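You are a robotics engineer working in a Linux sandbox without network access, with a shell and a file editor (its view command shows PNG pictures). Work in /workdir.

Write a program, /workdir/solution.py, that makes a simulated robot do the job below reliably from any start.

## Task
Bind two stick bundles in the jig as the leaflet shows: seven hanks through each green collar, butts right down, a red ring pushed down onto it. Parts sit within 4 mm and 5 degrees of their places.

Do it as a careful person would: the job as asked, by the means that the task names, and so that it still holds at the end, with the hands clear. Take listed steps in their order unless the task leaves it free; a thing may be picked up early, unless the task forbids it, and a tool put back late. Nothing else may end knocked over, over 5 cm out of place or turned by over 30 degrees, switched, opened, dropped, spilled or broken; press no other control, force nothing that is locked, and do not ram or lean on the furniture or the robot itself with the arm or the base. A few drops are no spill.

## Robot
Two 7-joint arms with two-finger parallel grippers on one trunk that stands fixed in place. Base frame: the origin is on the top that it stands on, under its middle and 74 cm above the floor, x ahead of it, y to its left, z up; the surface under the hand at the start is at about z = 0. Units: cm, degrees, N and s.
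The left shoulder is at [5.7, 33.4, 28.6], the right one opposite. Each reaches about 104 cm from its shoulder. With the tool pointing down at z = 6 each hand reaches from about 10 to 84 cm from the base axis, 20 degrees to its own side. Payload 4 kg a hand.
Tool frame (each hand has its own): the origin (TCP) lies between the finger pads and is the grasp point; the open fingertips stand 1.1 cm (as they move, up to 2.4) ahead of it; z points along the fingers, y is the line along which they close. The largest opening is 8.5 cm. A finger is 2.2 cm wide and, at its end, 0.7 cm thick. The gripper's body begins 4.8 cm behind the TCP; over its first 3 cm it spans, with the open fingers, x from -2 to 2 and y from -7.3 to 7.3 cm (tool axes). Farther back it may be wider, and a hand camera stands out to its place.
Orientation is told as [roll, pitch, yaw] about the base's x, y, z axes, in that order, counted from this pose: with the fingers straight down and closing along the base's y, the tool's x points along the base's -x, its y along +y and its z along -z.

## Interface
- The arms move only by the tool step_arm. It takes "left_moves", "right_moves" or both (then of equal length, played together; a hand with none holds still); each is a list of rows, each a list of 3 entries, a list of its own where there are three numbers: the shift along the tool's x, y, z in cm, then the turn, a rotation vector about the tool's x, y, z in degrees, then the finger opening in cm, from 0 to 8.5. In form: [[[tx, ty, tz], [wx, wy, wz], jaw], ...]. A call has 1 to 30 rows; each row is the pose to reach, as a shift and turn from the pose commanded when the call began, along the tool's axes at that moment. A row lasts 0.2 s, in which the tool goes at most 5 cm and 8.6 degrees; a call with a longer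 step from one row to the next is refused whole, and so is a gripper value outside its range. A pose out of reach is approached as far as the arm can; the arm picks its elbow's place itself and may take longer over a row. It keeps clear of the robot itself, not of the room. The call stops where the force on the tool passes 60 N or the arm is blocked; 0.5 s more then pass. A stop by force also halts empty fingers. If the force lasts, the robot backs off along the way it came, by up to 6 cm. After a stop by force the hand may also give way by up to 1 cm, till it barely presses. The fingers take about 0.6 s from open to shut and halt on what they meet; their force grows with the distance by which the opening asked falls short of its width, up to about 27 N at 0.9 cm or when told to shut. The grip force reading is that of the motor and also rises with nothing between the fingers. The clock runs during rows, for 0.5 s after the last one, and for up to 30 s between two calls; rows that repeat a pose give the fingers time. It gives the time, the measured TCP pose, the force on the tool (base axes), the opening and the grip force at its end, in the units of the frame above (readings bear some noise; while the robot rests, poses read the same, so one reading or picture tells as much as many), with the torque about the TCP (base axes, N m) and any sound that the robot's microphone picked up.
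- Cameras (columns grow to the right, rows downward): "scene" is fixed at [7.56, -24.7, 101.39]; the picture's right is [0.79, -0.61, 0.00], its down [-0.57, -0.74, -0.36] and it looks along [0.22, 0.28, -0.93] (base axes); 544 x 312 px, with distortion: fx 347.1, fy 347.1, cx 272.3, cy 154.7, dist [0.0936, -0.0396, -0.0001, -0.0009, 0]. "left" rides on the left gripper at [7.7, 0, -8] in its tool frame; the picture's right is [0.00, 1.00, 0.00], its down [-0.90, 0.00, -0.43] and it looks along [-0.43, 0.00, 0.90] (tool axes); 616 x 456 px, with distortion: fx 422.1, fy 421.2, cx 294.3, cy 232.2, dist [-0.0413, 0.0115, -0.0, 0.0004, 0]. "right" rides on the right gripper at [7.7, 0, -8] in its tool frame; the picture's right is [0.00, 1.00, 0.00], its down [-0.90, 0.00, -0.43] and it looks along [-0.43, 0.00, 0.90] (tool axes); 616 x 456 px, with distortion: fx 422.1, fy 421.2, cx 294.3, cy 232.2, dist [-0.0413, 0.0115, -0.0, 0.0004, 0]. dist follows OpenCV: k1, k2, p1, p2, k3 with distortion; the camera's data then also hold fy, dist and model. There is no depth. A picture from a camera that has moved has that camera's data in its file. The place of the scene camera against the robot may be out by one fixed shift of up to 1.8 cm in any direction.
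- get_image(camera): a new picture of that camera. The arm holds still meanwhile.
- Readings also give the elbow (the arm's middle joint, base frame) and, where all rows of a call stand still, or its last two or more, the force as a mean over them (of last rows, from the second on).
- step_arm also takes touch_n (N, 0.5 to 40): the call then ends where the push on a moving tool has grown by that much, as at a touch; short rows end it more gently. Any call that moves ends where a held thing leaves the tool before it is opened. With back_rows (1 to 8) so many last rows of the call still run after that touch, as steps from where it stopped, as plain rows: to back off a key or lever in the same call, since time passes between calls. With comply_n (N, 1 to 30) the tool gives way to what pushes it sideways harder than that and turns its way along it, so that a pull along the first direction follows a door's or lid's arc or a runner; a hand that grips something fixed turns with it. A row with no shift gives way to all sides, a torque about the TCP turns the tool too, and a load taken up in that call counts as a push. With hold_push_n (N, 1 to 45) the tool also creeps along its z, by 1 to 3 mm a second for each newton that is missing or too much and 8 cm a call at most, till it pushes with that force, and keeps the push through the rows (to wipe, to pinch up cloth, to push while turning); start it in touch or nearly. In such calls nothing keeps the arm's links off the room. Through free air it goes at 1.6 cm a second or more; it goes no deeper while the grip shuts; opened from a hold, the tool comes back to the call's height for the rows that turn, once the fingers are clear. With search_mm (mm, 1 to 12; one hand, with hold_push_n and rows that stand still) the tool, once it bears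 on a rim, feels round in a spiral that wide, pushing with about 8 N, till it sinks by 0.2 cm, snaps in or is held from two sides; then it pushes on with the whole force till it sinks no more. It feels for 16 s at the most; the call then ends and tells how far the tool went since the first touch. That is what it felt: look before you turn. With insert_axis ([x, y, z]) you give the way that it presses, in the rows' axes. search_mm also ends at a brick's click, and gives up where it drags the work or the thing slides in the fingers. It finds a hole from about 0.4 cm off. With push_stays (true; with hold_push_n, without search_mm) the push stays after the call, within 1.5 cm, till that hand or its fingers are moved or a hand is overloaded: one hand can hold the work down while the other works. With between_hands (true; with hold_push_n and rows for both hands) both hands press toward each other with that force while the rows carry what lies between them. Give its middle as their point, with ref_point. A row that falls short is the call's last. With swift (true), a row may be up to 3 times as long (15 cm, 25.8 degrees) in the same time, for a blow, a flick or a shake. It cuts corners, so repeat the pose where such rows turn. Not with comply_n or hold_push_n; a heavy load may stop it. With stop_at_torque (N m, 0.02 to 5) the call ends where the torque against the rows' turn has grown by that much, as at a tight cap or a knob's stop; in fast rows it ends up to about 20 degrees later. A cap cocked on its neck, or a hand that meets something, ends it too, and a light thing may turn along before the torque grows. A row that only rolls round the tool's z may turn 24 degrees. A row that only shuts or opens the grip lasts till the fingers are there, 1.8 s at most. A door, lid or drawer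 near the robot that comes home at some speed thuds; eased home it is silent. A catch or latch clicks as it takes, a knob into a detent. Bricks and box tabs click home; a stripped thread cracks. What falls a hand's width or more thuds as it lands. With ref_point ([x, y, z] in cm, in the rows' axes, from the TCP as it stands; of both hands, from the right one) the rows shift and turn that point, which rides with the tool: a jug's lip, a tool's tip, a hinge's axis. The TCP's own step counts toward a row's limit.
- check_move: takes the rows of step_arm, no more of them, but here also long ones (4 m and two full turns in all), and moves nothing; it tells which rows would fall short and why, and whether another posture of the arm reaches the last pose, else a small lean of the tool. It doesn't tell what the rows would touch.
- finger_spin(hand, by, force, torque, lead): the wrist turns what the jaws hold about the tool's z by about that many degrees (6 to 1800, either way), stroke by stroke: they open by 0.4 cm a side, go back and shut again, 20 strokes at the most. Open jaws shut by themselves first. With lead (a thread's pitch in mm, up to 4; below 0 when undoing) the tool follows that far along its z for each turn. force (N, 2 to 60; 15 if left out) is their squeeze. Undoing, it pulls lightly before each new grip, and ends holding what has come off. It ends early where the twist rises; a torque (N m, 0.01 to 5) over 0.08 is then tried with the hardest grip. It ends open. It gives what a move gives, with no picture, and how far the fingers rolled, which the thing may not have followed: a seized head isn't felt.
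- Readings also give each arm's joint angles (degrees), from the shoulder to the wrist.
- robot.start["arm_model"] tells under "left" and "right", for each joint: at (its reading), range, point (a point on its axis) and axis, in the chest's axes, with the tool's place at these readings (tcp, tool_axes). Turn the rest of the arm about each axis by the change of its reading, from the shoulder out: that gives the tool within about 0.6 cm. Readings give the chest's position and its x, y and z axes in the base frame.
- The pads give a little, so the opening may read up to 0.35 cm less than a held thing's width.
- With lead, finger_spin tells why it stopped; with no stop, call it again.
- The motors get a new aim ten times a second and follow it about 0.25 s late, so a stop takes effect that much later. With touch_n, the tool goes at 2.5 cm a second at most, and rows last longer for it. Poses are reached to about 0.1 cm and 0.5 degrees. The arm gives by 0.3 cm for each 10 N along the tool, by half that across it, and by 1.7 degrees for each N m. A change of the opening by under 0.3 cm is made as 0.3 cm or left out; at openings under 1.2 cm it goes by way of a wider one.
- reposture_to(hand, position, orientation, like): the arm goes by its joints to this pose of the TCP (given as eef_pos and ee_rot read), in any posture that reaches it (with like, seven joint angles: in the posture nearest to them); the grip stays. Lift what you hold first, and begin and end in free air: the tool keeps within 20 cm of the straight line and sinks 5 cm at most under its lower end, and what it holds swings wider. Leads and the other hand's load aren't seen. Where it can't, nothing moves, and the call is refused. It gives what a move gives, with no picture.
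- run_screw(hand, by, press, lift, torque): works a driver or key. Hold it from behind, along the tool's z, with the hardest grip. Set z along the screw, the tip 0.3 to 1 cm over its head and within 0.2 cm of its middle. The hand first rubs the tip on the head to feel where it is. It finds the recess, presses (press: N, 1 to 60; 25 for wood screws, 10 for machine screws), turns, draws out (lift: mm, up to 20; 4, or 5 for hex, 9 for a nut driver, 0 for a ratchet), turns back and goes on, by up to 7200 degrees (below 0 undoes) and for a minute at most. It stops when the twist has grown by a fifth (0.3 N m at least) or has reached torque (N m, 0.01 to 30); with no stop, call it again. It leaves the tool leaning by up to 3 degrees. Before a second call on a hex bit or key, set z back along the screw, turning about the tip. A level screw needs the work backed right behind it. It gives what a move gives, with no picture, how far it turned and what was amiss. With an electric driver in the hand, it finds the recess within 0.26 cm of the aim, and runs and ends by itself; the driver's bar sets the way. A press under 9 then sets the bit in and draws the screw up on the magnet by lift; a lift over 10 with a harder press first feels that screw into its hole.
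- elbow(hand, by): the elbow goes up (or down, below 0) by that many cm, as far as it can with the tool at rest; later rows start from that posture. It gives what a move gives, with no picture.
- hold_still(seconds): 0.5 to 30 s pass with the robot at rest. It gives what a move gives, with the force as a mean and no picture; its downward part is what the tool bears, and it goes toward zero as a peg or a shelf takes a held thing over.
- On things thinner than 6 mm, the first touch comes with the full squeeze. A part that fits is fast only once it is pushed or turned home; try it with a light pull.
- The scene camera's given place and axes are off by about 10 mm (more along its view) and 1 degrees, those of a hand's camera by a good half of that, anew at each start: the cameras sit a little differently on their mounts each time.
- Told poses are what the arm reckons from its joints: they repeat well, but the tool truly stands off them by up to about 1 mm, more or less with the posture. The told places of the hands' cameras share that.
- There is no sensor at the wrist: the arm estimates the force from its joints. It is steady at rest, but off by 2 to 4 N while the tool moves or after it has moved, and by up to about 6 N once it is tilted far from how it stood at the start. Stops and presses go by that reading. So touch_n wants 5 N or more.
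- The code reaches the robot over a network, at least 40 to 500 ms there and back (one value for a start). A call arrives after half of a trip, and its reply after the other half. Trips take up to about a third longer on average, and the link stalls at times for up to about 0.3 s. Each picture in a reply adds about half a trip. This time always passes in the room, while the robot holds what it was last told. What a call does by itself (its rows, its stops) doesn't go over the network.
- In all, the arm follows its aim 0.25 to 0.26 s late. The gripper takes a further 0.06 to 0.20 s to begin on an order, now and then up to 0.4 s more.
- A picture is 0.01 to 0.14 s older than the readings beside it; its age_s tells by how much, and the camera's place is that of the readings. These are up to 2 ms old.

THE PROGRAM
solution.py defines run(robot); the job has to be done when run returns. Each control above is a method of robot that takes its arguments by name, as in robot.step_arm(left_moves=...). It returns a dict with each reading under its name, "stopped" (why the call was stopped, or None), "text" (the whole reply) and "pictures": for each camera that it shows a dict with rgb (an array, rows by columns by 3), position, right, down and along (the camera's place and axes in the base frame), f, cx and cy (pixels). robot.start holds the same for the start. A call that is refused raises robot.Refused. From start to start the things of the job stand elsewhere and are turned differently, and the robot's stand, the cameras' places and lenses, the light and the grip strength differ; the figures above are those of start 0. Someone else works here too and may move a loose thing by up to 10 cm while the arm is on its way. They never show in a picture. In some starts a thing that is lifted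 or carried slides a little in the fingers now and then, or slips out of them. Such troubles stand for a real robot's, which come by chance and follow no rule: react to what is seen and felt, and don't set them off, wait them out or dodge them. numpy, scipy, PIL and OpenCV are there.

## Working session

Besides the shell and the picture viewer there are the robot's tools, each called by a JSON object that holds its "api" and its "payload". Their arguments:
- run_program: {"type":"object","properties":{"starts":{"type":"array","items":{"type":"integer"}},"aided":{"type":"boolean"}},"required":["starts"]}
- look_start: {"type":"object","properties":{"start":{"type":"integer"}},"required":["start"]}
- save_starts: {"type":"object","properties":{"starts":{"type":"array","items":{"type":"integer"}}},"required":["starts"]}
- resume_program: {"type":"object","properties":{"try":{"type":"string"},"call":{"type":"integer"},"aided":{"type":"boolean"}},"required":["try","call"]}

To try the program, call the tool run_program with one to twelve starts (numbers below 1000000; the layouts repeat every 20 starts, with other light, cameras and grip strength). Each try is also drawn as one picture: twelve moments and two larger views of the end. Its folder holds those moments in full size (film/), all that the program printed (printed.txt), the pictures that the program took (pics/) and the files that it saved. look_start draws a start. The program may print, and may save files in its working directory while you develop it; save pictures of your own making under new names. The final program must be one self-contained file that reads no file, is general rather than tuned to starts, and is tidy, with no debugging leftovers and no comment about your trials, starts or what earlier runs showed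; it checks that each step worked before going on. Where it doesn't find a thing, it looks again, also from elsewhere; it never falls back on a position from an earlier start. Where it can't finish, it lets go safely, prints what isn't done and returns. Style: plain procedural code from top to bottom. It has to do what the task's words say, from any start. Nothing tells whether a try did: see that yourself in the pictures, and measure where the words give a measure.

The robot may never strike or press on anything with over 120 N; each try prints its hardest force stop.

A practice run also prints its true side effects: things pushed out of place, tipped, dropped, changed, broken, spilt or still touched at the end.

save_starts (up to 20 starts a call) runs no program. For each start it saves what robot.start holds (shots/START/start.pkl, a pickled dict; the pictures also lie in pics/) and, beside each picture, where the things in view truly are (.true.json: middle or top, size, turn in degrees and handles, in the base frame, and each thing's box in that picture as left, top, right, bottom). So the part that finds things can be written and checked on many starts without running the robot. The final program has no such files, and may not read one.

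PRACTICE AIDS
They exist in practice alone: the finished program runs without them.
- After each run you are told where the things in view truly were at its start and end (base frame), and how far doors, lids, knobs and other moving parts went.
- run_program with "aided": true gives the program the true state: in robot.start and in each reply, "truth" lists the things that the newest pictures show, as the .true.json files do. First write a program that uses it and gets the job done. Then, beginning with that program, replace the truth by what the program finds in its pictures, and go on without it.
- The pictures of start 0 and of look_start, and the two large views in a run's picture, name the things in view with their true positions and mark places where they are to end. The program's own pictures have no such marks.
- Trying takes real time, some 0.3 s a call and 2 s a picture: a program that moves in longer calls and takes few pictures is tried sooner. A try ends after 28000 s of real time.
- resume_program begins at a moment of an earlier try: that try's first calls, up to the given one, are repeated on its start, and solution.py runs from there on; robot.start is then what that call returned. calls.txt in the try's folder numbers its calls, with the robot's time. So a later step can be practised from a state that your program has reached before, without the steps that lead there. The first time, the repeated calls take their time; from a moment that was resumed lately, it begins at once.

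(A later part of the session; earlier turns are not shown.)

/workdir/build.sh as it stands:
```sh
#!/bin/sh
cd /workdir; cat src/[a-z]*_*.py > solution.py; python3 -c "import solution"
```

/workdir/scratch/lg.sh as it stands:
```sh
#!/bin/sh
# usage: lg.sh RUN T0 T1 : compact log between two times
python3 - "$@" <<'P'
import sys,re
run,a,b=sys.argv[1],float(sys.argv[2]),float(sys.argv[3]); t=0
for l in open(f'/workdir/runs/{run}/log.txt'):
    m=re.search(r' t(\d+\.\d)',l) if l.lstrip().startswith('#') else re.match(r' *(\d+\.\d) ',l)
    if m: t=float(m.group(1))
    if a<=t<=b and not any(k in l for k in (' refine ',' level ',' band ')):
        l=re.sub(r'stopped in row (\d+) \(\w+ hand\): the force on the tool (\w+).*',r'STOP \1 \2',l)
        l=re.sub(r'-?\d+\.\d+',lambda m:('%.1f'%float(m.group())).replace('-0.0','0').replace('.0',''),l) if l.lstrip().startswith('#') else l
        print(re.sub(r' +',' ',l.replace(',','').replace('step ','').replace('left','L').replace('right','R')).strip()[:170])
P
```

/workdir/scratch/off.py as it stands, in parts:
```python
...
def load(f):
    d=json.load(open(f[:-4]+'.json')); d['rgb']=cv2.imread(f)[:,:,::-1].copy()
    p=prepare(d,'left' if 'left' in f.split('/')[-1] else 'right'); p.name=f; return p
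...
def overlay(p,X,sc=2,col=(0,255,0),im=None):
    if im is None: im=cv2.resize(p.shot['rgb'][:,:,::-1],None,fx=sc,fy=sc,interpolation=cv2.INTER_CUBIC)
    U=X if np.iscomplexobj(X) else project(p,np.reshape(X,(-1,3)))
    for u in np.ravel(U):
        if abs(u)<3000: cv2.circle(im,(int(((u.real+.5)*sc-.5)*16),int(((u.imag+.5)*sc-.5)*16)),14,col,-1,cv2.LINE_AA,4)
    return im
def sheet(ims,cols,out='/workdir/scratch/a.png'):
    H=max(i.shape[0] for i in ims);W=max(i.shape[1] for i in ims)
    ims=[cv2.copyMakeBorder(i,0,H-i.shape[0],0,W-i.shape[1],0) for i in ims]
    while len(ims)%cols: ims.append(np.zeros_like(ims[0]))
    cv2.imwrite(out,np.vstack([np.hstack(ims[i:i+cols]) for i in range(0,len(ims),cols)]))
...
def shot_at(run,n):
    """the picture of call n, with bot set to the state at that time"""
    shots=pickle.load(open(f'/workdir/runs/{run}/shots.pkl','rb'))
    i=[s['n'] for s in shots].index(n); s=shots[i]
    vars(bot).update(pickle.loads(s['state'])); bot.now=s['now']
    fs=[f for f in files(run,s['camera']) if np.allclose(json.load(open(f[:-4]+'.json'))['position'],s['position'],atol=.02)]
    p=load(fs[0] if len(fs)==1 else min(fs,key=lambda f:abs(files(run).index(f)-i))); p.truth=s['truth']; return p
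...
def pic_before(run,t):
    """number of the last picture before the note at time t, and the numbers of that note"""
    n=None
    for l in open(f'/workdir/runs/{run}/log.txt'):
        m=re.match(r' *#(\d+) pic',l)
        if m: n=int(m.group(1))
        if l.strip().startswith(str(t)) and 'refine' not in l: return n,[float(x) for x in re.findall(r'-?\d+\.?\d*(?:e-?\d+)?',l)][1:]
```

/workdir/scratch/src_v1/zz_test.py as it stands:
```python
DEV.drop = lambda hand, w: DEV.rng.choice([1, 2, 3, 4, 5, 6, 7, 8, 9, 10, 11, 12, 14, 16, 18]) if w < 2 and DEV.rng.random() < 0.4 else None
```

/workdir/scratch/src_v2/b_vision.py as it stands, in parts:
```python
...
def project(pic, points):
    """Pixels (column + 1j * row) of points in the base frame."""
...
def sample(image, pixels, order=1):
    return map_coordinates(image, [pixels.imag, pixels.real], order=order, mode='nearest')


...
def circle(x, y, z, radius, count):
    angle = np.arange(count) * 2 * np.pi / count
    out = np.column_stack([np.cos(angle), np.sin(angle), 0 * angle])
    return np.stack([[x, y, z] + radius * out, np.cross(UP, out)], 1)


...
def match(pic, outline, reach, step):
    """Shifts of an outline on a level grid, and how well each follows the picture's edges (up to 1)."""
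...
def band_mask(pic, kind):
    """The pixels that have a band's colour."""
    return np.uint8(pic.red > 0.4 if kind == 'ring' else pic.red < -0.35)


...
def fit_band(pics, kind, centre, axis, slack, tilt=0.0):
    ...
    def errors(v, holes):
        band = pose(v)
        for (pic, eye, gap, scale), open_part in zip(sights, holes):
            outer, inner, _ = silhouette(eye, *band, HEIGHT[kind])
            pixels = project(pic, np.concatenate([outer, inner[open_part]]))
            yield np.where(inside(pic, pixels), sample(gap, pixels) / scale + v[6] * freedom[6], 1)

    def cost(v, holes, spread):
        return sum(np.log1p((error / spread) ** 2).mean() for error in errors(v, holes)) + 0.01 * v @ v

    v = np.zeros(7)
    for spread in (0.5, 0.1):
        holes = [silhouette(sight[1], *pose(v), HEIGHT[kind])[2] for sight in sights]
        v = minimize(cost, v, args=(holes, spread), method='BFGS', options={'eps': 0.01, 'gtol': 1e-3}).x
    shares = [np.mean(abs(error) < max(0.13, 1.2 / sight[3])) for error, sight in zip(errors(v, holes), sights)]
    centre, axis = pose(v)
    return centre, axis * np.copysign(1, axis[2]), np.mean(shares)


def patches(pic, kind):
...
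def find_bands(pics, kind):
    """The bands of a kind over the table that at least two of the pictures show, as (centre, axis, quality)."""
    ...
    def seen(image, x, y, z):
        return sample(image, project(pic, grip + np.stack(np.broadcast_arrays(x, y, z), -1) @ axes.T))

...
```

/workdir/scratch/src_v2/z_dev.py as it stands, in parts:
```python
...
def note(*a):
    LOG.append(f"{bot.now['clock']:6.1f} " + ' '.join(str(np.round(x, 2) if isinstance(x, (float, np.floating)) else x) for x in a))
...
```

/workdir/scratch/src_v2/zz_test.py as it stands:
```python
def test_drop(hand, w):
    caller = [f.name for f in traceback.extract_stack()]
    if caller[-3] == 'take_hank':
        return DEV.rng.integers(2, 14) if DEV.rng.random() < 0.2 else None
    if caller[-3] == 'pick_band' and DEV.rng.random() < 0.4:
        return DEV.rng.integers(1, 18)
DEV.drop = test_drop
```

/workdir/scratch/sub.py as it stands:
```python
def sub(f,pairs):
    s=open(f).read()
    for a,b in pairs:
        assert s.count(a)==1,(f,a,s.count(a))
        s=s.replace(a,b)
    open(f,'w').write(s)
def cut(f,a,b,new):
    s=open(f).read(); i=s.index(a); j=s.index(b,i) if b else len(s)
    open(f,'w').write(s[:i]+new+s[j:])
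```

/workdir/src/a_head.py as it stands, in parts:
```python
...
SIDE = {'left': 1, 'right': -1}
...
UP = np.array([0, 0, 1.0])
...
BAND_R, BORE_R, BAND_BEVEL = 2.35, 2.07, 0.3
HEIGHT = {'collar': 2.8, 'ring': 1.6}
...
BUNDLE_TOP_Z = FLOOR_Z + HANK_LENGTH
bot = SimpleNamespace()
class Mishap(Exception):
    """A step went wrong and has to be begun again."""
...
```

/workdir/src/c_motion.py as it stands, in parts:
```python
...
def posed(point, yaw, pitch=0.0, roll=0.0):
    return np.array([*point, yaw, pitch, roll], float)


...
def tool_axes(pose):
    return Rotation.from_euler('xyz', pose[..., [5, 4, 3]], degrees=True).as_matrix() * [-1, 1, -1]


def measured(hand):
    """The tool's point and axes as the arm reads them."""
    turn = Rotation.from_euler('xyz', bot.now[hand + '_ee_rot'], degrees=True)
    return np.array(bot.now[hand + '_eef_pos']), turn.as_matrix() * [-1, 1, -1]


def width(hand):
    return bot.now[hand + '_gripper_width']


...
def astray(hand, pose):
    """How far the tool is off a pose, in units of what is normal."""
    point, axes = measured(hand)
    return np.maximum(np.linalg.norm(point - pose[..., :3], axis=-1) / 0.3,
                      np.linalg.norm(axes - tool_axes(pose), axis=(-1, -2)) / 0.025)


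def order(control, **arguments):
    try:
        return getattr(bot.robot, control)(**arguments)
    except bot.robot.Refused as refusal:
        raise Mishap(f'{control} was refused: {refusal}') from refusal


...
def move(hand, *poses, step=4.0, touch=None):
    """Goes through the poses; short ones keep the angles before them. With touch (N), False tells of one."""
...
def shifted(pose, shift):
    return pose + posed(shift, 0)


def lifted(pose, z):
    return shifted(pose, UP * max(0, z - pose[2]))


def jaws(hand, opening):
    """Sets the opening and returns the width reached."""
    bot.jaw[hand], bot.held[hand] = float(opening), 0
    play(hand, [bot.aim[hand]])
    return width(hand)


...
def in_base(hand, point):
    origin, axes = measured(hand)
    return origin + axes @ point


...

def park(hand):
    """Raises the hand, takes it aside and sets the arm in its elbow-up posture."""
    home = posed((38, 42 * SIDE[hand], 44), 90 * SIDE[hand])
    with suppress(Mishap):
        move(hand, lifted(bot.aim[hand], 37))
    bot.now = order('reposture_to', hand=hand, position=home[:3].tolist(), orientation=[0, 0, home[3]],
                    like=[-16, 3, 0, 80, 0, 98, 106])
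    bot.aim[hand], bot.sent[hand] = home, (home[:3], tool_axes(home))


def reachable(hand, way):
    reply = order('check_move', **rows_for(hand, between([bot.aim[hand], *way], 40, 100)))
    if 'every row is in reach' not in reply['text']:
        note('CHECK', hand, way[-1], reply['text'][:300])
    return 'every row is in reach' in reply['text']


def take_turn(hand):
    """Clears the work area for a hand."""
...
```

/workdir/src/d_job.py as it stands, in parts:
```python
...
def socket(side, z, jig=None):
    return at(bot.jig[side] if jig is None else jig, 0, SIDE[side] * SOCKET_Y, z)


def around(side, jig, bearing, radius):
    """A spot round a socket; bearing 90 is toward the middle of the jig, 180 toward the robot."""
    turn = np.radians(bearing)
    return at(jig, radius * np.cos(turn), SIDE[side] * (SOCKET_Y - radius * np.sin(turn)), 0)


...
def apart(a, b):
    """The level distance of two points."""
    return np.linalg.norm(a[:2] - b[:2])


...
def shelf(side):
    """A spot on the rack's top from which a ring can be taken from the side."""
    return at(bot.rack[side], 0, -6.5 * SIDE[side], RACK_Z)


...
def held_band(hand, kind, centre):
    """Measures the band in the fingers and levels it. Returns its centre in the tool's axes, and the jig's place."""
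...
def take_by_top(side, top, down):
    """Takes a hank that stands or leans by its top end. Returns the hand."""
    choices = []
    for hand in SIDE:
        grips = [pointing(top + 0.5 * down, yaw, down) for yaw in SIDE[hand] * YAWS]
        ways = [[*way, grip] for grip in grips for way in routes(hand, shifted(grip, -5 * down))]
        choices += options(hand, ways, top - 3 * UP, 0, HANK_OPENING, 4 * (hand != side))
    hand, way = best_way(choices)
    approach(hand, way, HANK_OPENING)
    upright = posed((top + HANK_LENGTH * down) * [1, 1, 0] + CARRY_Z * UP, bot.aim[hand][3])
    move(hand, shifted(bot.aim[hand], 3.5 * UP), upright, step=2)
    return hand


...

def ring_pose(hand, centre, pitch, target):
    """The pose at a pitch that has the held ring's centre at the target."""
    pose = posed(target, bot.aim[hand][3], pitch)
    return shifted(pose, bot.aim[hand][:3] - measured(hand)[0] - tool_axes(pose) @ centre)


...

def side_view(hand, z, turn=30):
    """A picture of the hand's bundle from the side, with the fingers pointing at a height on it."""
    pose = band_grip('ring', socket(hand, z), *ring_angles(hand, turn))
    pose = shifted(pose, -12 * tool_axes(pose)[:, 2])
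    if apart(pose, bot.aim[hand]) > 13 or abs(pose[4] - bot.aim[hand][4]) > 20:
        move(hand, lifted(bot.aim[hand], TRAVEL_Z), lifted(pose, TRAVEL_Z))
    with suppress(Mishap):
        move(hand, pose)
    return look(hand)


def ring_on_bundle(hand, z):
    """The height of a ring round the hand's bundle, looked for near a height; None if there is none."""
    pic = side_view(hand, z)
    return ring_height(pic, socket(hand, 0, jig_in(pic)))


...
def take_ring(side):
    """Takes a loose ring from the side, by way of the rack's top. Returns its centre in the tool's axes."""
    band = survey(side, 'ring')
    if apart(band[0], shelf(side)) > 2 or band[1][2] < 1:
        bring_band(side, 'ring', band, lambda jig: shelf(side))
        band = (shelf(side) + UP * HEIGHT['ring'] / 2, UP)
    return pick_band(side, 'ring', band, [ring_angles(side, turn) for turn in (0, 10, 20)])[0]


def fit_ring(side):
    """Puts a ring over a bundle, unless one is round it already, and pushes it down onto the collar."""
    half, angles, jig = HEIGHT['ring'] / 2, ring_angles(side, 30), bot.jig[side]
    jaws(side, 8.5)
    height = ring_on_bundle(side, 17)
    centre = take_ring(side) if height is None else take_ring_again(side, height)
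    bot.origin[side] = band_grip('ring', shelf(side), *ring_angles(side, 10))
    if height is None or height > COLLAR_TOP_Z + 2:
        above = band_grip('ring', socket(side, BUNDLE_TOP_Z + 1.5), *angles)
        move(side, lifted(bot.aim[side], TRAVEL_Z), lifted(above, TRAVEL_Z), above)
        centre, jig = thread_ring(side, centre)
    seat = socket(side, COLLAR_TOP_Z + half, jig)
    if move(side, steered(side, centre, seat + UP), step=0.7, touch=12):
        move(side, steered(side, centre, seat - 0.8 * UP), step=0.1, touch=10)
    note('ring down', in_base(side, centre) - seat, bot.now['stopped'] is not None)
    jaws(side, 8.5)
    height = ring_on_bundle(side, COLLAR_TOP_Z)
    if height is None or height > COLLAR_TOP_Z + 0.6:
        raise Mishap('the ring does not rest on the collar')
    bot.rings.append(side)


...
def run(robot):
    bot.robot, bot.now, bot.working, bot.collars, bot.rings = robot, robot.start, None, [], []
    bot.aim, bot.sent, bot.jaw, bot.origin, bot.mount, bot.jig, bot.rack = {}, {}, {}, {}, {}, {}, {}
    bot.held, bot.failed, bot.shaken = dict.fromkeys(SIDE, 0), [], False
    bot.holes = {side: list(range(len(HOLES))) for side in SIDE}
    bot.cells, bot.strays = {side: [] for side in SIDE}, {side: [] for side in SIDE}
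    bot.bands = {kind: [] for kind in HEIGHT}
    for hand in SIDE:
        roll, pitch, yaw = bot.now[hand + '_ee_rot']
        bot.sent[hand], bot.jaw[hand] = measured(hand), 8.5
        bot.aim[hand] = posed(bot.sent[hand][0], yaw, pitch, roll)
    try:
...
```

```bash
cd /workdir; sh scratch/lg.sh 024_start135 262 290 | grep -v "^#" | cut -c1-130; grep -h "calibrate" runs/024*/log.txt | cut -c8-140; grep -h "held collar" runs/024*/log.txt | awk '{printf "%s %s %s %s| ", $4,$5,$6,$7}'; echo; grep "level\| band" runs/024_start130/log.txt | sed -n 5,14p | sed 's/array//g; s/np.float64//g; s/  */ /g' | cut -c1-200
```

```text
266.9 way L 75 4 13.0 [34.32 -2. 6.8 90. 0. 0. ] 2.62
269.7 held collar [0.04 0.22 1.95] 0.08 0.92
276.8 set collar [0. 0.01 0.05] True
281.9 collar [ 0.03 -0.05 0. ] 0.97
calibrate left 12 [34.47 11.17  0.07  0.14  0.5  -0.41 -0.    0.28 -0.58] 1289 0.3
calibrate right 12 [34.4  10.98 -0.08  0.08  0.13  0.6  -0.59  0.08  0.22] 1288 0.3
calibrate left 12 [34.59  0.83  0.09  0.04 -0.22  0.59 -0.15  0.33 -0.42] 1310 0.3
calibrate right 12 [34.54  1.01  0.11  0.02 -0.31  0.18 -0.84  0.05  0.  ] 1319 0.2
calibrate left 12 [34.54  0.95  0.01  0.59 -0.28 -0.07  0.15  0.06 -0.29] 1319 0.2
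calibrate right 12 [34.5   1.02  0.14 -0.31 -0.51 -0.8   0.05  0.49  0.18] 1317 0.3
calibrate left 12 [29.51 -4.11  0.11  0.29  0.36 -0.91  0.54  0.2  -0.15] 1316 0.29
calibrate right 12 [29.59 -3.93  0.05 -0.5   0.1   0.76 -0.26  0.48 -0.23] 1315 0.3
calibrate left 12 [34.66 -9.02  0.12  0.42 -0.23 -1.22 -0.14 -0.07 -0.38] 1310 0.4
calibrate right 12 [34.53 -9.04 -0.09  0.22  0.6   0.26 -0.18  0.19 -0.31] 1308 0.49
calibrate right 12 [34.57 -9.03 -0.09  0.32  0.74  0.21  0.07  0.1  -0.29] 1310 0.4
calibrate left 12 [34.58  1.05  0.15 -0.19 -0.39 -0.2   0.29 -0.62  0.01] 1306 0.2
calibrate right 12 [34.55  1.13 -0.06  0.12  0.    0.04 -0.38  0.19 -0.13] 1316 0.2
calibrate left 11 [34.33 -9.    0.12  0.09  0.03  0.06  0.55 -0.17 -0.6 ] 1296 0.3
calibrate right 12 [34.44 -9.08  0.02  0.49  0.16 -0.25  0.07 -0.31 -0.37] 1320 0.2
calibrate left 11 [34.63 -8.82  0.31 -0.05  0.   -0.94  0.1   0.24 -0.77] 1298 0.3
calibrate right 11 [34.43 -9.05  0.04 -0.08 -0.04  0.31  0.74  0.38  0.06] 1305 0.3
calibrate left 12 [34.47 11.1   0.07  0.3   0.1  -0.98 -0.17 -0.68  0.2 ] 1305 0.29
calibrate right 11 [34.4  11.17 -0.06  0.17 -0.21 -0.01 -0.33 -0.06 -0.18] 1309 0.39
calibrate left 11 [34.41 10.92  0.05 -0.07 -0.22  0.37  0.39  0.16 -0.3 ] 1272 0.3
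calibrate right 12 [34.54 10.89  0.04  0.41  0.34 -1.52 -0.58  0.87 -0.14] 1293 0.2
[-0.12 -0.23 2.11] 0.85| [0.29 0.03 2. ]| [0.59 0.07 2.16] 1.22| [ 0.18 -0.09 2.28]| [0.16 0.07 2.23] -0.28| [ 0.2 -0.02 2.14]| [0.08 0.16 2.3 ]| [ 0.23 -0.06 2.2| [0.31 0.05 2.03] -0.64| [ 0.04 -0.01 1.96]| [-0.14 -0.08 2.16] 1.1| [ 0.26 -0.1 2.21]| [ 0.67 -0.1 2.13]| [-0.09 0.21 1.98] 0.42| [-0.09 0.19 1.95] -1.74| [-0.07 0.19 1.96] -2.48| [0.04 0.22 1.95] 0.08| [ 0.67 -0.09 2.1| [ 0.14 -0.04 2.22]| [ 0.05 -0.04 2.17]| [0.18 0.02 2.2 ]| [0.19 0.01 2.18] -2.0| [ 0.22 -0.07 2.12]| [-0.15 0.03 2.14] 0.56| [0.36 0.09 1.95] -1.9| 
 99.3 band ring [-8.43 7.76 1. ] 2 [-11.16 7.62 -4.08] [-0.68 0.53 0.5 ] 0.34
 160.7 level (([27.52, 16.26, 1.43]), ([0., 0., 1.]), (0.7277777777777779)) tilted (([27.47, 16.22, 1.65]), ([-0.35, -0.79, 0.5 ]), (0.8371462264150944))
 160.7 band collar [27.49 16.25 2. ] 5 [27.47 16.22 1.65] [-0.35 -0.79 0.5 ] 0.84
 160.7 level (([34.59, -5.76, 1.34]), ([0., 0., 1.]), (0.3532608695652174)) tilted (([34.58, -6.09, 5.04]), ([0.12, 0.43, 0.9 ]), (0.7411616161616161))
 160.7 band collar [34.55 -5.17 1. ] 4 [34.58 -6.09 5.04] [0.12 0.43 0.9 ] 0.74
 160.7 band ring [24.88 33.24 1. ] 3 [24.93 33.17 0.81] [0. 0. 1.] 0.96
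 160.7 level (([ 26.23, -29.09, 0.09]), ([0., 0., 1.]), (0.5414141414141413)) tilted (([ 26.12, -28.79, 0.8 ]), ([ 0.03, -0.01, 1. ]), (0.5511363636363636))
 160.7 band ring [ 26.06 -26.9 1. ] 2 [ 26.23 -29.09 0.09] [0. 0. 1.] 0.54
 160.7 level (([ 5.04, 6.7 , 28.48]), ([0., 0., 1.]), (0.1281905842314237)) tilted (([ 5.42, 6.91, 29.58]), ([-0.36, -0.92, 0.16]), (0.22916666666666666))
 160.7 band ring [ 6.48 6.61 27.5 ] 2 [ 5.42 6.91 29.58] [-0.36 -0.92 0.16] 0.23
```

```bash
cd /workdir; python3 - <<'P'
exec(open('scratch/off.py').read())
run='024_start129'
ns=[int(re.match(r' *#(\d+)',l).group(1)) for l in open(f'runs/{run}/log.txt') if re.match(r' *#\d+ pic',l)]
ims=[]
for t in ('757.9','877.3','976.5'):
    n,v=pic_before(run,t); p=shot_at(run,n); ims.append(p.shot['rgb'][:,:,::-1])
sheet(ims,3)
P
sh scratch/lg.sh 024_start129 748 790 | grep -v "pic" | cut -c1-120
```

```text
#406 L t748.3 [39.7 31.6 6.4] [0.3 62.1 90.3] F[1.3 -1 -0.6] w4.9 q[-77 86 -68 108 22 53 98] e[15 74 32]
#407 L t751.3 [34.9 19.1 30.1] [0.1 62 60.1] F[1.7 0 -1.9] w4.8 q[-56 65 -90 101 4 75 87] e[26 65 47]
751.3 held ring [-0.88 0.04 1.67] 0.59 1.0
#409 L t752.8 [34.6 18.4 30] [-0.2 46.9 59.9] F[1.8 -0.5 -2.9] w4.8 q[-54 54 -91 102 7 74 83] e[25 61 54]
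#410 L t756.7 [35 19 28.8] [-0.2 46.9 60] F[1.1 -1.3 0] w4.8 q[-55 55 -90 103 8 73 84] e[25 61 53] STOP 16 changed
756.7 thread 0.4 0 False [0.22 0.29 0. ] [1.1 -1.3 0.0]
#411 L t757.9 [35 19.1 31.1] [0.3 61.9 60.4] F[2.5 -0.1 -2] w4.8 q[-56 64 -90 100 3 76 87] e[26 65 47]
757.9 held ring [-0.76 0.1 1.61] 4.56 1.0
#413 L t759.4 [35 19.2 31] [-0.4 66.5 59.7] F[2.3 -0.8 -1.6] w4.8 q[-56 68 -90 101 2 75 88] e[27 66 45]
#414 L t760.3 [34.9 18.2 29.8] [-0.4 51.3 59.6] F[3.2 0.1 0.6] w4.8 q[-54 57 -90 102 6 73 85] e[25 62 52]
#415 L t764.4 [35.2 18.9 28.6] [0 51.7 60] F[1.7 -0.8 1] w4.8 q[-54 58 -89 102 7 73 86] e[26 63 51] STOP 17 changed
764.4 thread 0.4 0 False [0.12 0.24 0.02] [1.7 -0.8 1.0]
#416 L t765.7 [35.3 19 30.8] [0.2 66.5 60.3] F[0.4 1 -1.5] w4.8 q[-56 68 -89 100 2 75 88] e[27 66 45]
765.7 held ring [-0.82 0.1 1.74] -0.55 1.0
#418 L t767.3 [35 18.2 29.9] [-0.2 51.7 59.9] F[0.6 -0.8 -0.4] w4.8 q[-54 57 -90 102 6 73 85] e[26 62 52]
#419 L t772 [35.7 19.2 28.7] [0.2 51.9 60.3] F[0.2 -1.9 -0.3] w4.8 q[-54 59 -89 101 7 74 86] e[26 63 51] STOP 20 changed
772.0 thread 0.6 0.2 False [ 0.34 0.48 -0.03] [0.2 -1.9 -0.3]
#420 L t773.1 [35.4 19.1 30.9] [0.6 66.6 60.6] F[1.5 0.2 -2.4] w4.8 q[-55 68 -89 100 1 76 89] e[27 66 45]
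773.1 held ring [-0.83 0.12 1.72] -0.55 1.0
#422 L t774.7 [34.7 18.4 30] [-0.5 51.4 59.7] F[0.8 0.5 -2] w4.8 q[-55 57 -90 102 6 73 85] e[25 62 52]
#423 L t779.1 [35.3 19.4 28.7] [-0.4 51.6 59.8] F[-0.9 -1 0.6] w4.8 q[-55 58 -89 102 7 74 87] e[25 63 51] STOP 19 change
779.1 thread 0.6 -0.2 False [ 0.33 0.51 -0.02] [-0.9 -1.0 0.6]
#424 L t780.3 [35.1 19.3 30.9] [0.1 66.4 60.2] F[-0.1 -0.6 -1.7] w4.8 q[-56 68 -89 100 1 76 89] e[27 66 45]
780.3 held ring [-0.88 0.07 1.83] -3.65 1.0
#426 L t781.7 [35.1 19.3 30.9] [0.2 62.9 60.3] F[1.9 0.1 -0.7] w4.8 q[-56 65 -90 100 2 76 88] e[26 65 47]
#427 L t782.7 [34.5 18.3 30.1] [0 47.7 60.2] F[1.6 -1 -1.2] w4.8 q[-55 53 -91 103 6 73 84] e[24 61 54]
#428 L t789.3 [35.1 19.4 27.1] [0.2 59.2 60.2] F[1.5 0.1 -2] w4.8 q[-55 65 -87 103 6 73 89] e[27 65 47]
```

View /workdir/scratch/a.png

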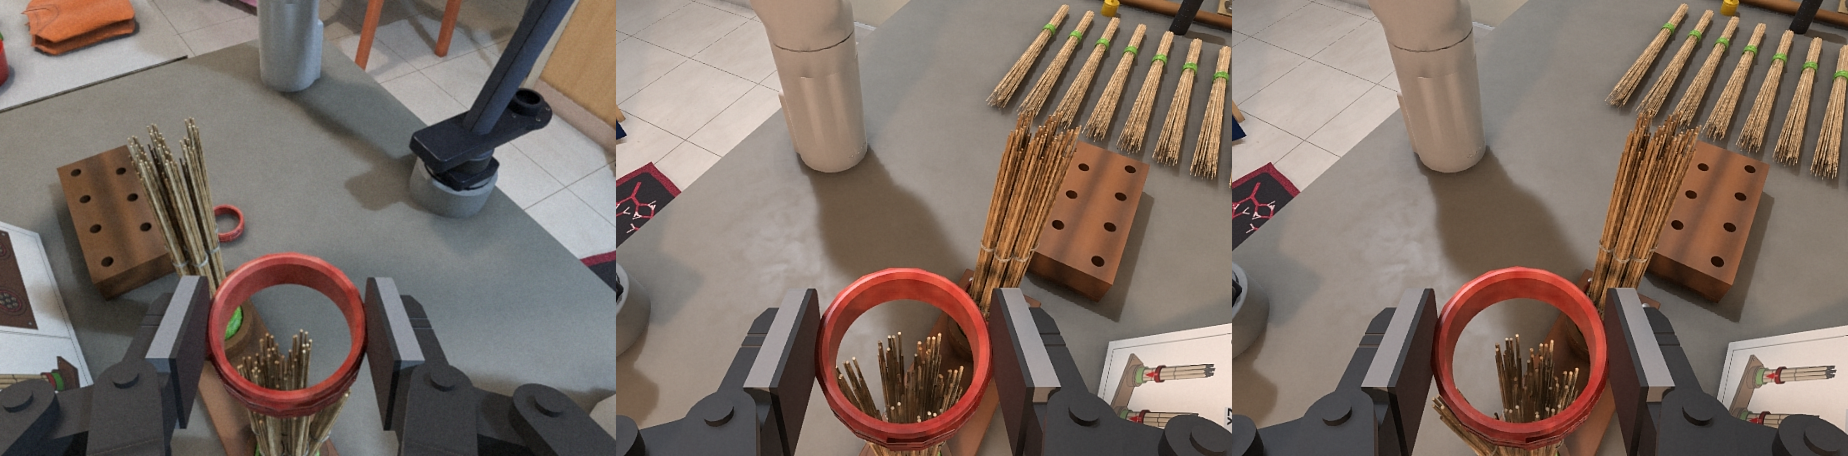

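```bash
cd /workdir; for f in runs/01[4-9]*/log.txt runs/02*/log.txt; do s=$(grep " thread " $f | awk '{printf "%s", substr($5,1,1)}'); [ -n "$s" ] && printf "%s:%s " $(basename $(dirname $f) | sed 's/_start/\//') $s; done; echo; cat scratch/resume.py; grep "state" runs/024_start129/log.txt | tail -3; grep -n "thread" runs/024_start129/log.txt | head -1
```

```text
015/105:(((((((((((((((((((((((((( 015/108:(((((((((((((((((((((((((( 019/116:T 019/118:TT 020/120:FFFFFFFFFFFFFFFFFFFFFFFFFFFFFF 020/121:FTT 020/122:FTT 022/120:TT 023/123:TT 023/124:TT 023/125:TFT 023/126:T 023/128:T 024/129:FFFFTFFFFFFT 024/130:TT 024/131:TT 024/132:TT 024/133:TT 024/134:TT 024/135:TT 024/136:TT 024/137:TT 024/138:TT 
"""usage: resume.py RUN N BODY (N: state or picture number) -> writes src/zz_test.py"""
import pickle,sys,base64
run,n,body=sys.argv[1],int(sys.argv[2]),sys.argv[3]
st=pickle.load(open(f'/workdir/runs/{run}/states.pkl','rb'))
if n in st: s=st[n]
else:
    shot=[x for x in pickle.load(open(f'/workdir/runs/{run}/shots.pkl','rb')) if x['n']==n][0]
    s=pickle.dumps({**pickle.loads(shot['state']),'now':shot['now']})
open('/workdir/src/zz_test.py','w').write(f"DEV.resume, DEV.first = {base64.b64encode(s)!r}, {n}\ndef body():\n    "+body.replace('\\n','\n    ')+"\nDEV.body = body\n")
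       # state 340 add_hank ('left',)
       # state 356 fit_ring ('left',)
       # state 434 fit_ring ('right',)
500: 756.7 thread 0.4 0 False [0.22 0.29 0.  ] [1.1, -1.3, 0.0]
```

```bash
cd /workdir; python3 scratch/resume.py 024_start129 356 "jaws('left', 8.5)\nfor side in SIDE:\n    pose = posed((0,0,0), 90, 20)\n    pose = shifted(pose, socket(side, 47) - tool_axes(pose) @ CAMERA)\n    move('left', lifted(bot.aim['left'], 36), pose)\n    look('left')"; ./build.sh
```

```text
(no output)
```

{"api": "resume_program", "payload": {"try": "024_start129", "call": 356}}

```text
start 129: the program ran to its end; ended at 669 s after 5 calls; force stops 0; side effects: none; picture: runs/025_start129/film.png
truly, at the start (base frame, cm): palm stick hank middle [42.6, 44.5, 13.3], turned -90.0 degrees; palm stick hank middle [42.6, 39.5, 13.3], turned -90.0 degrees; palm stick hank middle [42.6, 34.5, 13.3], turned -90.0 degrees; palm stick hank middle [42.6, 29.5, 13.3], turned -90.0 degrees; palm stick hank middle [37.6, 42.0, 13.3], turned -90.0 degrees; palm stick hank middle [37.6, 37.0, 13.3], turned -90.0 degrees; palm stick hank middle [37.6, 32.0, 13.3], turned -90.0 degrees; green raffia collar middle [20.7, 14.5, 1.4], turned 12.0 degrees; red raffia ring middle [26.3, 38.0, 0.8], turned 51.0 degrees; palm stick hank middle [42.6, -7.5, 13.3], turned -90.0 degrees; palm stick hank middle [42.6, -12.5, 13.3], turned -90.0 degrees; palm stick hank middle [42.6, -17.5, 13.3], turned -90.0 degrees; palm stick hank middle [42.6, -22.5, 13.3], turned -90.0 degrees; palm stick hank middle [37.6, -10.0, 13.3], turned -90.0 degrees; palm stick hank middle [37.6, -15.0, 13.3], turned -90.0 degrees; palm stick hank middle [37.6, -20.0, 13.3], turned -90.0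 degrees
truly, at the end (base frame, cm): palm stick hank middle [33.0, 19.0, 13.7], turned -90.0 degrees; palm stick hank middle [34.5, 19.4, 13.7], turned -90.0 degrees; palm stick hank middle [35.7, 18.8, 13.7], turned -89.0 degrees; palm stick hank middle [34.5, 18.0, 13.7], turned -90.0 degrees; palm stick hank middle [33.3, 17.3, 13.7], turned -90.0 degrees; palm stick hank middle [34.5, 16.7, 13.7], turned -90.0 degrees; palm stick hank middle [35.7, 17.4, 13.7], turned -60.0 degrees; green raffia collar middle [34.5, 18.0, 4.8], turned 12.0 degrees; red raffia ring middle [26.3, 38.0, 0.8], turned 51.0 degrees; palm stick hank middle [34.5, 4.0, 13.7], turned -90.0 degrees; palm stick hank middle [35.7, 3.2, 13.7], turned -90.0 degrees; palm stick hank middle [34.5, 2.7, 13.7], turned -90.0 degrees; palm stick hank middle [32.9, 3.3, 13.7], turned -90.0 degrees; palm stick hank middle [35.7, 4.7, 13.7], turned -90.0 degrees; palm stick hank middle [34.5, 5.4, 13.7], turned -90.0 degrees; palm stick hank middle [33.3, 4.7, 13.7], turned -90.0 degrees
```

```bash
cd /workdir; python3 - <<'P'
exec(open('scratch/off.py').read())
run='025_start129'
ims=[]
for s,side in zip(pickle.load(open(f'runs/{run}/shots.pkl','rb')),SIDE):
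    p=shot_at(run,s['n']); c=socket(side,BUNDLE_TOP_Z,bot.jig['left'])
    im=overlay(p,circle(*c,BORE_R,40)[:,0],sc=4); u=project(p,c)*4
    ims.append(im[int(u.imag)-300:int(u.imag)+300,int(u.real)-300:int(u.real)+300])
sheet(ims,2)
P
grep "hank in" runs/024_start129/log.txt | cut -c1-110
```

```text
 187.7 hank in left None [ 0.09  0.1  24.74] [-0.01  0.01  4.08] True [-1.1, 1.4, -1.3]
 218.2 hank in right None [ 0.13 -0.08 24.77] [-0.02  0.01  3.94] True [0.6, 0.4, 1.0]
 241.7 hank in right 30 [ 0.1  -0.08 24.75] [0.02 0.05 4.  ] True [-0.1, -0.5, -0.8]
 266.8 hank in right 330 [ 0.06 -0.06 24.51] [ 0.01 -0.04  4.15] True [-0.1, -1.0, 1.5]
 290.6 hank in right 90 [ 0.1  -0.02 24.45] [-0.02 -0.02  4.3 ] True [0.6, -0.4, 1.1]
 316.5 hank in right 270 [ 0.1  -0.02 24.47] [-0.02  0.02  4.25] True [0.7, -0.9, 1.0]
 339.0 hank in right 150 [ 0.08 -0.08 24.53] [-0.   -0.    4.21] True [2.4, -0.4, 0.4]
 362.6 hank in right 210 [ 0.01 -0.08 24.57] [ 0.06 -0.07  4.13] True [0.3, 1.4, 1.6]
 498.8 hank in left 30 [-0.01 -0.1  24.14] [ 0.02 -0.08  4.62] True [0.1, -0.8, -0.5]
 531.9 hank in left 330 [ 0.03  0.2  24.63] [0.03 0.07 4.18] True [0.6, 0.8, -1.2]
 564.7 hank in left 90 [ 0.01  0.1  24.67] [-0.06 -0.06  4.2 ] True [1.5, -0.3, -2.6]
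 597.4 hank in left 270 [-0.04  0.12 24.32] [-0.02  0.04  4.55] True [-0.1, -0.3, -1.4]
 629.1 hank in left 150 [ 0.    0.06 24.64] [-0.04  0.06  4.19] True [-0.6, 0.4, -1.0]
 661.4 hank in left 210 [ 0.    0.08 24.4 ] [0.04 0.01 4.37] True [-0.2, -1.1, -1.4]
```

View /workdir/scratch/a.png

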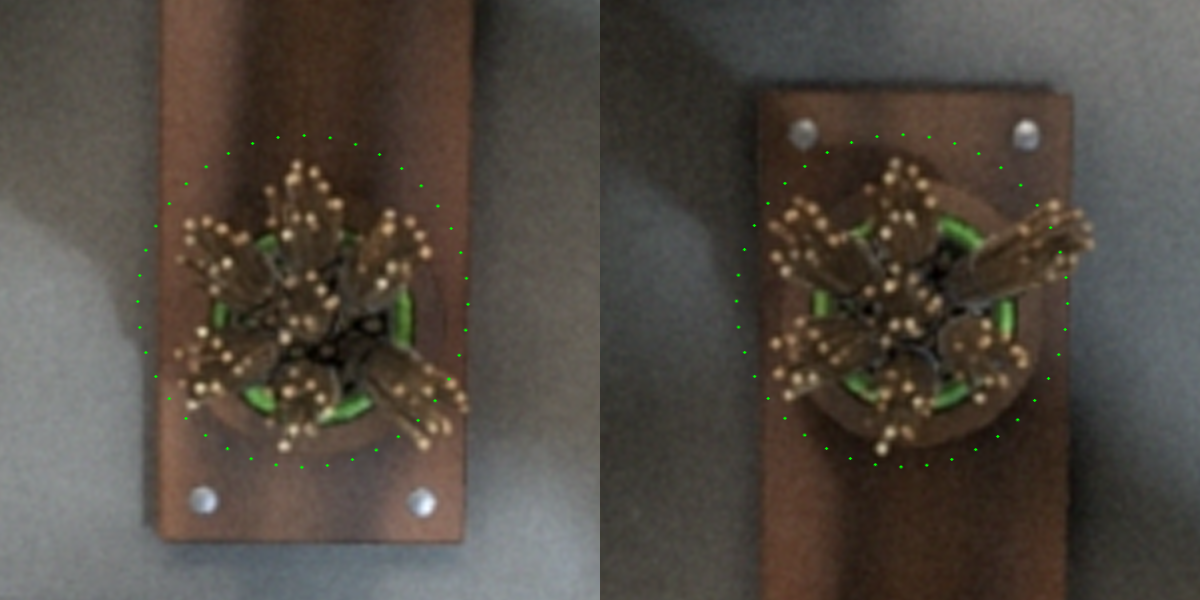

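```bash
cd /workdir; python3 - <<'P'
exec(open('scratch/sub.py').read())
cut('src/d_job.py','def ring_pose(','def side_view(','''def ring_pose(hand, centre, lean, target):
    """The present pose, leaned by a rotation vector and shifted to have the held ring's centre at the target."""
    axes = Rotation.from_rotvec(lean, degrees=True).as_matrix() @ tool_axes(bot.aim[hand])
    roll, pitch, yaw = Rotation.from_matrix(axes * [-1, 1, -1]).as_euler('xyz', degrees=True)
    return shifted(posed(target, yaw, pitch, roll), bot.aim[hand][:3] - measured(hand)[0] - axes @ centre)


def thread_ring(hand, centre):
    """Hooks the tilted ring behind the tips on one side, draws them in and lowers it over the others.

    Where it lands on a tip, it begins from another side. Returns its centre in the tool's axes, and the jig's place.
    """
    for bearing, swing in ((120, 0.4), (210, 0.7), (150, 0.7), (90, 0.7), (180, 0.8), (240, 0.8)):
        centre, jig = held_band(hand, 'ring', centre)
        tips = socket(hand, BUNDLE_TOP_Z + HEIGHT['ring'] / 2, jig)
        low = around(hand, jig, bearing, 1) - socket(hand, 0, jig)
        back, *way = [ring_pose(hand, centre, tilt * np.cross(UP, low), tips + out * swing * low + up * UP)
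                      for out, up, tilt in ((0, 2.5, 0), (1, 1.2, 15), (1, 0, 15), (-1, -0.1, 15), (-1, -0.9, 15),
                                            (0, -1.8, 0), (0, -3, 0))]
        move(hand, way[0])
        free = move(hand, *way[1:], step=0.15, touch=6)
        note('thread', swing, bearing, free, in_base(hand, centre) - tips, bot.now[hand + '_force'])
        if free:
            return centre, jig
        move(hand, lifted(bot.aim[hand], way[0][2]), back)
    raise Mishap('the ring would not go over the bundle')


''')
sub('src/d_job.py',[("""    jaws(side, 8.5)
    height = ring_on_bundle(side, 17)
""","""    jaws(side, 8.5)
    park(side)
    height = ring_on_bundle(side, 17)
"""),
("""        band = (shelf(side) + UP * HEIGHT['ring'] / 2, UP)
""","""        park(side)
        band = (shelf(side) + UP * HEIGHT['ring'] / 2, UP)
""")])
cut('src/c_motion.py','def park(','def reachable(','''def park(hand):
    """Raises the hand, takes it aside and sets the arm in its elbow-up posture."""
    home = posed((38, 42 * SIDE[hand], 44), 90 * SIDE[hand])
    for pose in (lifted(bot.aim[hand], 37), home):
        with suppress(Mishap):
            move(hand, pose)
        with suppress(Mishap):
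            bot.now = order('reposture_to', hand=hand, position=home[:3].tolist(), orientation=[0, 0, home[3]],
                            like=[-16, 3, 0, 80, 0, 98, 106])
            if not bot.now['stopped']:
                bot.aim[hand], bot.sent[hand] = home, (home[:3], tool_axes(home))
                return
            take_bearings(hand)
    if astray(hand, home) > 5:
        raise Mishap('the arm could not be taken aside')


''')
sub('src/c_motion.py',[('''def width(hand):''','''def take_bearings(hand):
    """Makes the pose that the arm reads the one that moves begin from."""
    roll, pitch, yaw = bot.now[hand + '_ee_rot']
    bot.sent[hand] = measured(hand)
    bot.aim[hand] = posed(bot.sent[hand][0], yaw, pitch, roll)


def width(hand):''')])
sub('src/d_job.py',[("""    for hand in SIDE:
        roll, pitch, yaw = bot.now[hand + '_ee_rot']
        bot.sent[hand], bot.jaw[hand] = measured(hand), 8.5
        bot.aim[hand] = posed(bot.sent[hand][0], yaw, pitch, roll)
    try:
        for hand in SIDE:
""","""    try:
        for hand in SIDE:
            take_bearings(hand)
"""),
("bot.aim, bot.sent, bot.jaw, bot.origin, bot.mount, bot.jig, bot.rack = {}, {}, {}, {}, {}, {}, {}\n    bot.held, bot.failed, bot.shaken = dict.fromkeys(SIDE, 0), [], False",
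 "bot.aim, bot.sent, bot.origin, bot.mount, bot.jig, bot.rack = {}, {}, {}, {}, {}, {}\n    bot.jaw, bot.held, bot.failed, bot.shaken = dict.fromkeys(SIDE, 8.5), dict.fromkeys(SIDE, 0), [], False")])
P
python3 scratch/resume.py 024_start129 356 "attempt(fit_ring, 'left')\nattempt(fit_ring, 'right')\npark('right')"; ./build.sh
```

```text
(no output)
```

{"api": "resume_program", "payload": {"try": "024_start129", "call": 356}}

```text
start 129: the program ran to its end; ended at 909 s after 134 calls; force stops 0; side effects: none; picture: runs/026_start129/film.png
truly, at the start (base frame, cm): palm stick hank middle [42.6, 44.5, 13.3], turned -90.0 degrees; palm stick hank middle [42.6, 39.5, 13.3], turned -90.0 degrees; palm stick hank middle [42.6, 34.5, 13.3], turned -90.0 degrees; palm stick hank middle [42.6, 29.5, 13.3], turned -90.0 degrees; palm stick hank middle [37.6, 42.0, 13.3], turned -90.0 degrees; palm stick hank middle [37.6, 37.0, 13.3], turned -90.0 degrees; palm stick hank middle [37.6, 32.0, 13.3], turned -90.0 degrees; green raffia collar middle [20.7, 14.5, 1.4], turned 12.0 degrees; red raffia ring middle [26.3, 38.0, 0.8], turned 51.0 degrees; palm stick hank middle [42.6, -7.5, 13.3], turned -90.0 degrees; palm stick hank middle [42.6, -12.5, 13.3], turned -90.0 degrees; palm stick hank middle [42.6, -17.5, 13.3], turned -90.0 degrees; palm stick hank middle [42.6, -22.5, 13.3], turned -90.0 degrees; palm stick hank middle [37.6, -10.0, 13.3], turned -90.0 degrees; palm stick hank middle [37.6, -15.0, 13.3], turned -90.0 degrees; palm stick hank middle [37.6, -20.0, 13.3], turned -90.0 degrees
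truly, at the end (base frame, cm): palm stick hank middle [33.2, 18.7, 13.7], turned -92.0 degrees; palm stick hank middle [34.4, 19.3, 13.7], turned -91.0 degrees; palm stick hank middle [35.4, 18.5, 13.7], turned -91.0 degrees; palm stick hank middle [34.3, 17.9, 13.7], turned -90.0 degrees; palm stick hank middle [33.2, 17.3, 13.7], turned -90.0 degrees; palm stick hank middle [35.7, 17.4, 13.7], turned -60.0 degrees; green raffia collar middle [34.5, 18.0, 4.8], turned 12.0 degrees; red raffia ring middle [34.4, 17.9, 7.0], turned -2.0 degrees; palm stick hank middle [34.5, 4.0, 13.7], turned -90.0 degrees; palm stick hank middle [35.7, 3.2, 13.7], turned -91.0 degrees; palm stick hank middle [33.4, 3.3, 13.7], turned -90.0 degrees; palm stick hank middle [35.7, 4.7, 13.7], turned -90.0 degrees; palm stick hank middle [34.5, 5.4, 13.7], turned -90.0 degrees; palm stick hank middle [33.3, 4.7, 13.7], turned -90.0 degrees; green raffia collar middle [34.5, 4.0, 4.8], turned 31.0 degrees; red raffia ring middle [34.5, 4.0, 7.0], turned -74.0 degrees
```

```bash
cd /workdir; grep -h "thread\|MISHAP\|ring down\|ASTRAY\|held ring" runs/026*/log.txt | cut -c1-120; python3 - <<'P'
exec(open('scratch/off.py').read())
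run='024_start130'
n,v=pic_before(run,'160.7')
shots=[s for s in pickle.load(open(f'runs/{run}/shots.pkl','rb')) if s['n']<=n][-5:]
ims=[];c=np.array([27.45,16.35,1.4])
for s in shots:
    p=shot_at(run,s['n']); u=project(p,c); x,y=int(u.real),int(u.imag)
    a=cv2.resize(p.shot['rgb'][y-35:y+35,x-35:x+35,::-1],None,fx=4,fy=4,interpolation=cv2.INTER_CUBIC)
    m=cv2.resize(np.dstack([band_mask(p,'collar')[y-35:y+35,x-35:x+35]*255]*3),None,fx=4,fy=4,interpolation=0)
    ims.append(np.vstack([a,m])); print(np.median(p.red[y-35:y+35,x-35:x+35]), p.red[y-35:y+35,x-35:x+35].min())
sheet(ims,5)
P
```

```text
 720.6 held ring [-0.02 -0.03  2.04] -0.26 1.0
 747.7 held ring [-0.85  0.08  1.78] 2.08 1.0
 753.5 thread 0.4 120 False [ 0.24  0.28 -0.12] [1.4, 0.2, -0.6]
 754.7 held ring [-0.75  0.11  1.8 ] 7.54 0.96
 768.6 thread 0.7 210 True [ 0.    0.03 -3.02] [1.7, -0.2, -0.6]
 779.2 ring down [-0.01 -0.03  0.08] True
 830.3 held ring [-0.01 -0.15  1.67] -0.48 0.99
 857.2 held ring [-0.78 -0.16  1.62] 3.42 0.98
 861.9 thread 0.4 120 False [-0.21  0.41  0.26] [3.5, 0.9, 2.0]
 863.1 ASTRAY right 1.01
 863.9 held ring [-0.78 -0.16  1.65] -0.39 0.97
 868.8 thread 0.7 210 False [-0.66 -0.26  0.66] [2.8, 0.9, -0.4]
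 871.4 held ring [-0.88 -0.18  1.64] -0.93 0.98
 876.4 thread 0.7 150 False [-0.45  0.29  0.29] [2.4, 0.5, -0.6]
 878.2 held ring [-0.87 -0.17  1.71] -2.16 0.97
 889.6 thread 0.7 90 True [-0.09  0.02 -2.97] [2.8, 0.9, -0.1]
 900.5 ring down [-0.11  0.15  0.05] True
 903.0 ASTRAY right 1.27
-0.06943178 -1.236587
-0.08481932 -1.1629226
-0.03826809 -1.3171217
-0.060148478 -1.3264651
-0.08045936 -1.2854433
```

View /workdir/scratch/a.png

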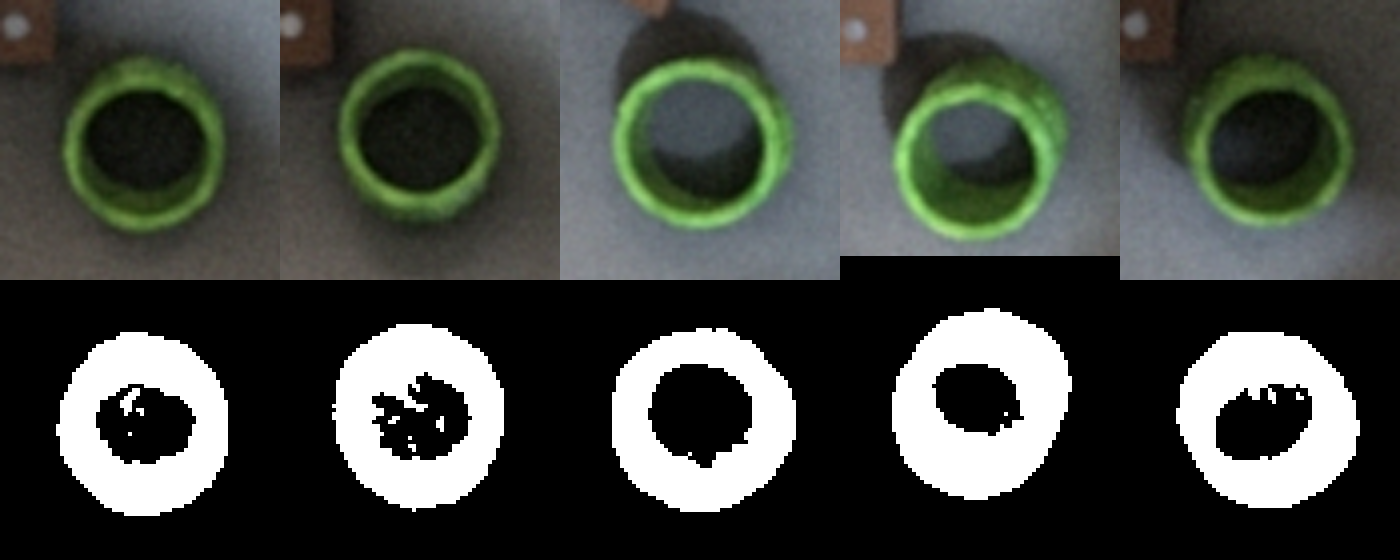

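```bash
cd /workdir; python3 - <<'P'
exec(open('scratch/sub.py').read())
sub('src/b_vision.py',[("""    shares = [np.mean(abs(error) < max(0.13, 1.2 / sight[3])) for error, sight in zip(errors(v, holes), sights)]
    centre, axis = pose(v)
""","""    centre, axis = pose(v)
    shares = [np.mean(abs(error) < max(0.13, 1.2 / scale)) * (hole.any() or sample(gap, project(pic, centre[None]))[0] < 2)
              for error, hole, (pic, _, gap, scale) in zip(errors(v, holes), holes, sights)]
""")])
P
python3 - <<'P'
exec(open('/workdir/scratch/off.py').read())
def note(*a): pass
import time
for run in ('024_start130','023_start126','023_start127','023_start124','023_start128','021_start120','020_start121','020_start122'):
    L=open(f'/workdir/runs/{run}/log.txt').read().split('\n'); seen=[]
    for i,l in enumerate(L):
        if ' band ' in l:
            v=[float(x) for x in re.findall(r'-?\d+\.?\d*',l)]
            if v[10]<1 and v[-1]>0.7 and not any(np.linalg.norm(np.array(v[5:7])-s)<2 for s in seen):
                seen.append(np.array(v[5:7]))
                ns=[int(m.group(1)) for m in (re.match(r' *#(\d+) pic',k) for k in L[:i]) if m][-5:]
                pics=[shot_at(run,n) for n in ns]
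                r=[b for b in find_bands(pics,l.split()[2]) if apart(b[0],np.array(v[5:8]))<3]
                print(run,l.split()[2],v[5:8],v[10],v[-1],'->',[(round(float(b[1][2]),2),round(float(b[2]),2)) for b in r])
P
grep -A1 -B1 "thread" runs/026_start129/log.txt | grep -o "stopped.*" | head -4; grep -h "changed" runs/026_start129/calls.txt | head -2 | cut -c1-400
```

```text
024_start130 collar [27.47, 16.22, 1.65] 0.5 0.84 -> [(1.0, 0.74)]
024_start130 collar [34.58, -6.09, 5.04] 0.9 0.74 -> [(0.9, 0.68)]
023_start126 collar [24.5, -5.89, 4.52] 0.88 0.72 -> [(0.98, 0.63)]
023_start126 ring [6.55, -26.93, 1.75] 0.47 0.91 -> [(0.47, 0.91)]
023_start127 collar [34.6, -15.75, 5.01] 0.98 0.82 -> [(0.98, 0.82)]
023_start127 ring [-12.15, 9.18, -2.57] 0.06 0.72 -> []
023_start124 collar [34.71, -10.88, 4.88] 0.6 0.87 -> [(1.0, 0.71)]
023_start128 collar [34.4, -16.0, 5.04] 0.51 0.85 -> [(0.51, 0.8)]
023_start128 collar [34.56, -2.08, 4.89] 0.7 0.75 -> [(0.7, 0.67), (1.0, 0.63)]
023_start128 ring [-7.42, 5.53, 2.21] 0.51 0.74 -> []
020_start121 collar [34.45, -5.99, 5.03] 0.64 0.83 -> [(0.64, 0.83)]
020_start122 collar [34.61, -5.96, 5.0] 0.98 0.89 -> [(0.98, 0.89)]
stopped in row 18 (left hand): the force on the tool changed by as much as was asked; the commanded pose now l 
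stopped in row 9 (right hand): the force on the tool changed by as much as was asked; the commanded pose now l 
stopped in row 7 (right hand): the force on the tool changed by as much as was asked; the commanded pose now l 
stopped in row 12 (right hand): the force on the tool changed by as much as was asked; the commanded pose now  
```

```bash
cd /workdir; grep "pic\|held ring\|state" runs/026_start129/log.txt | tail -12 | head -6; sed -i 's/free = move(hand, \*way\[1:\], step=0.15, touch=6)/free = move(hand, *way[1:], step=0.15, touch=9)/' src/d_job.py; ./build.sh
```

```text
 830.3 held ring [-0.01 -0.15  1.67] -0.48 0.99
       #460 pic right
 849.2 pick ring [39.32 -8.52  4.8 ] [0. 0. 1.] [0.   0.11 0.  ] 0.98
       #465 pic right
 857.2 held ring [-0.78 -0.16  1.62] 3.42 0.98
       #471 pic right
```

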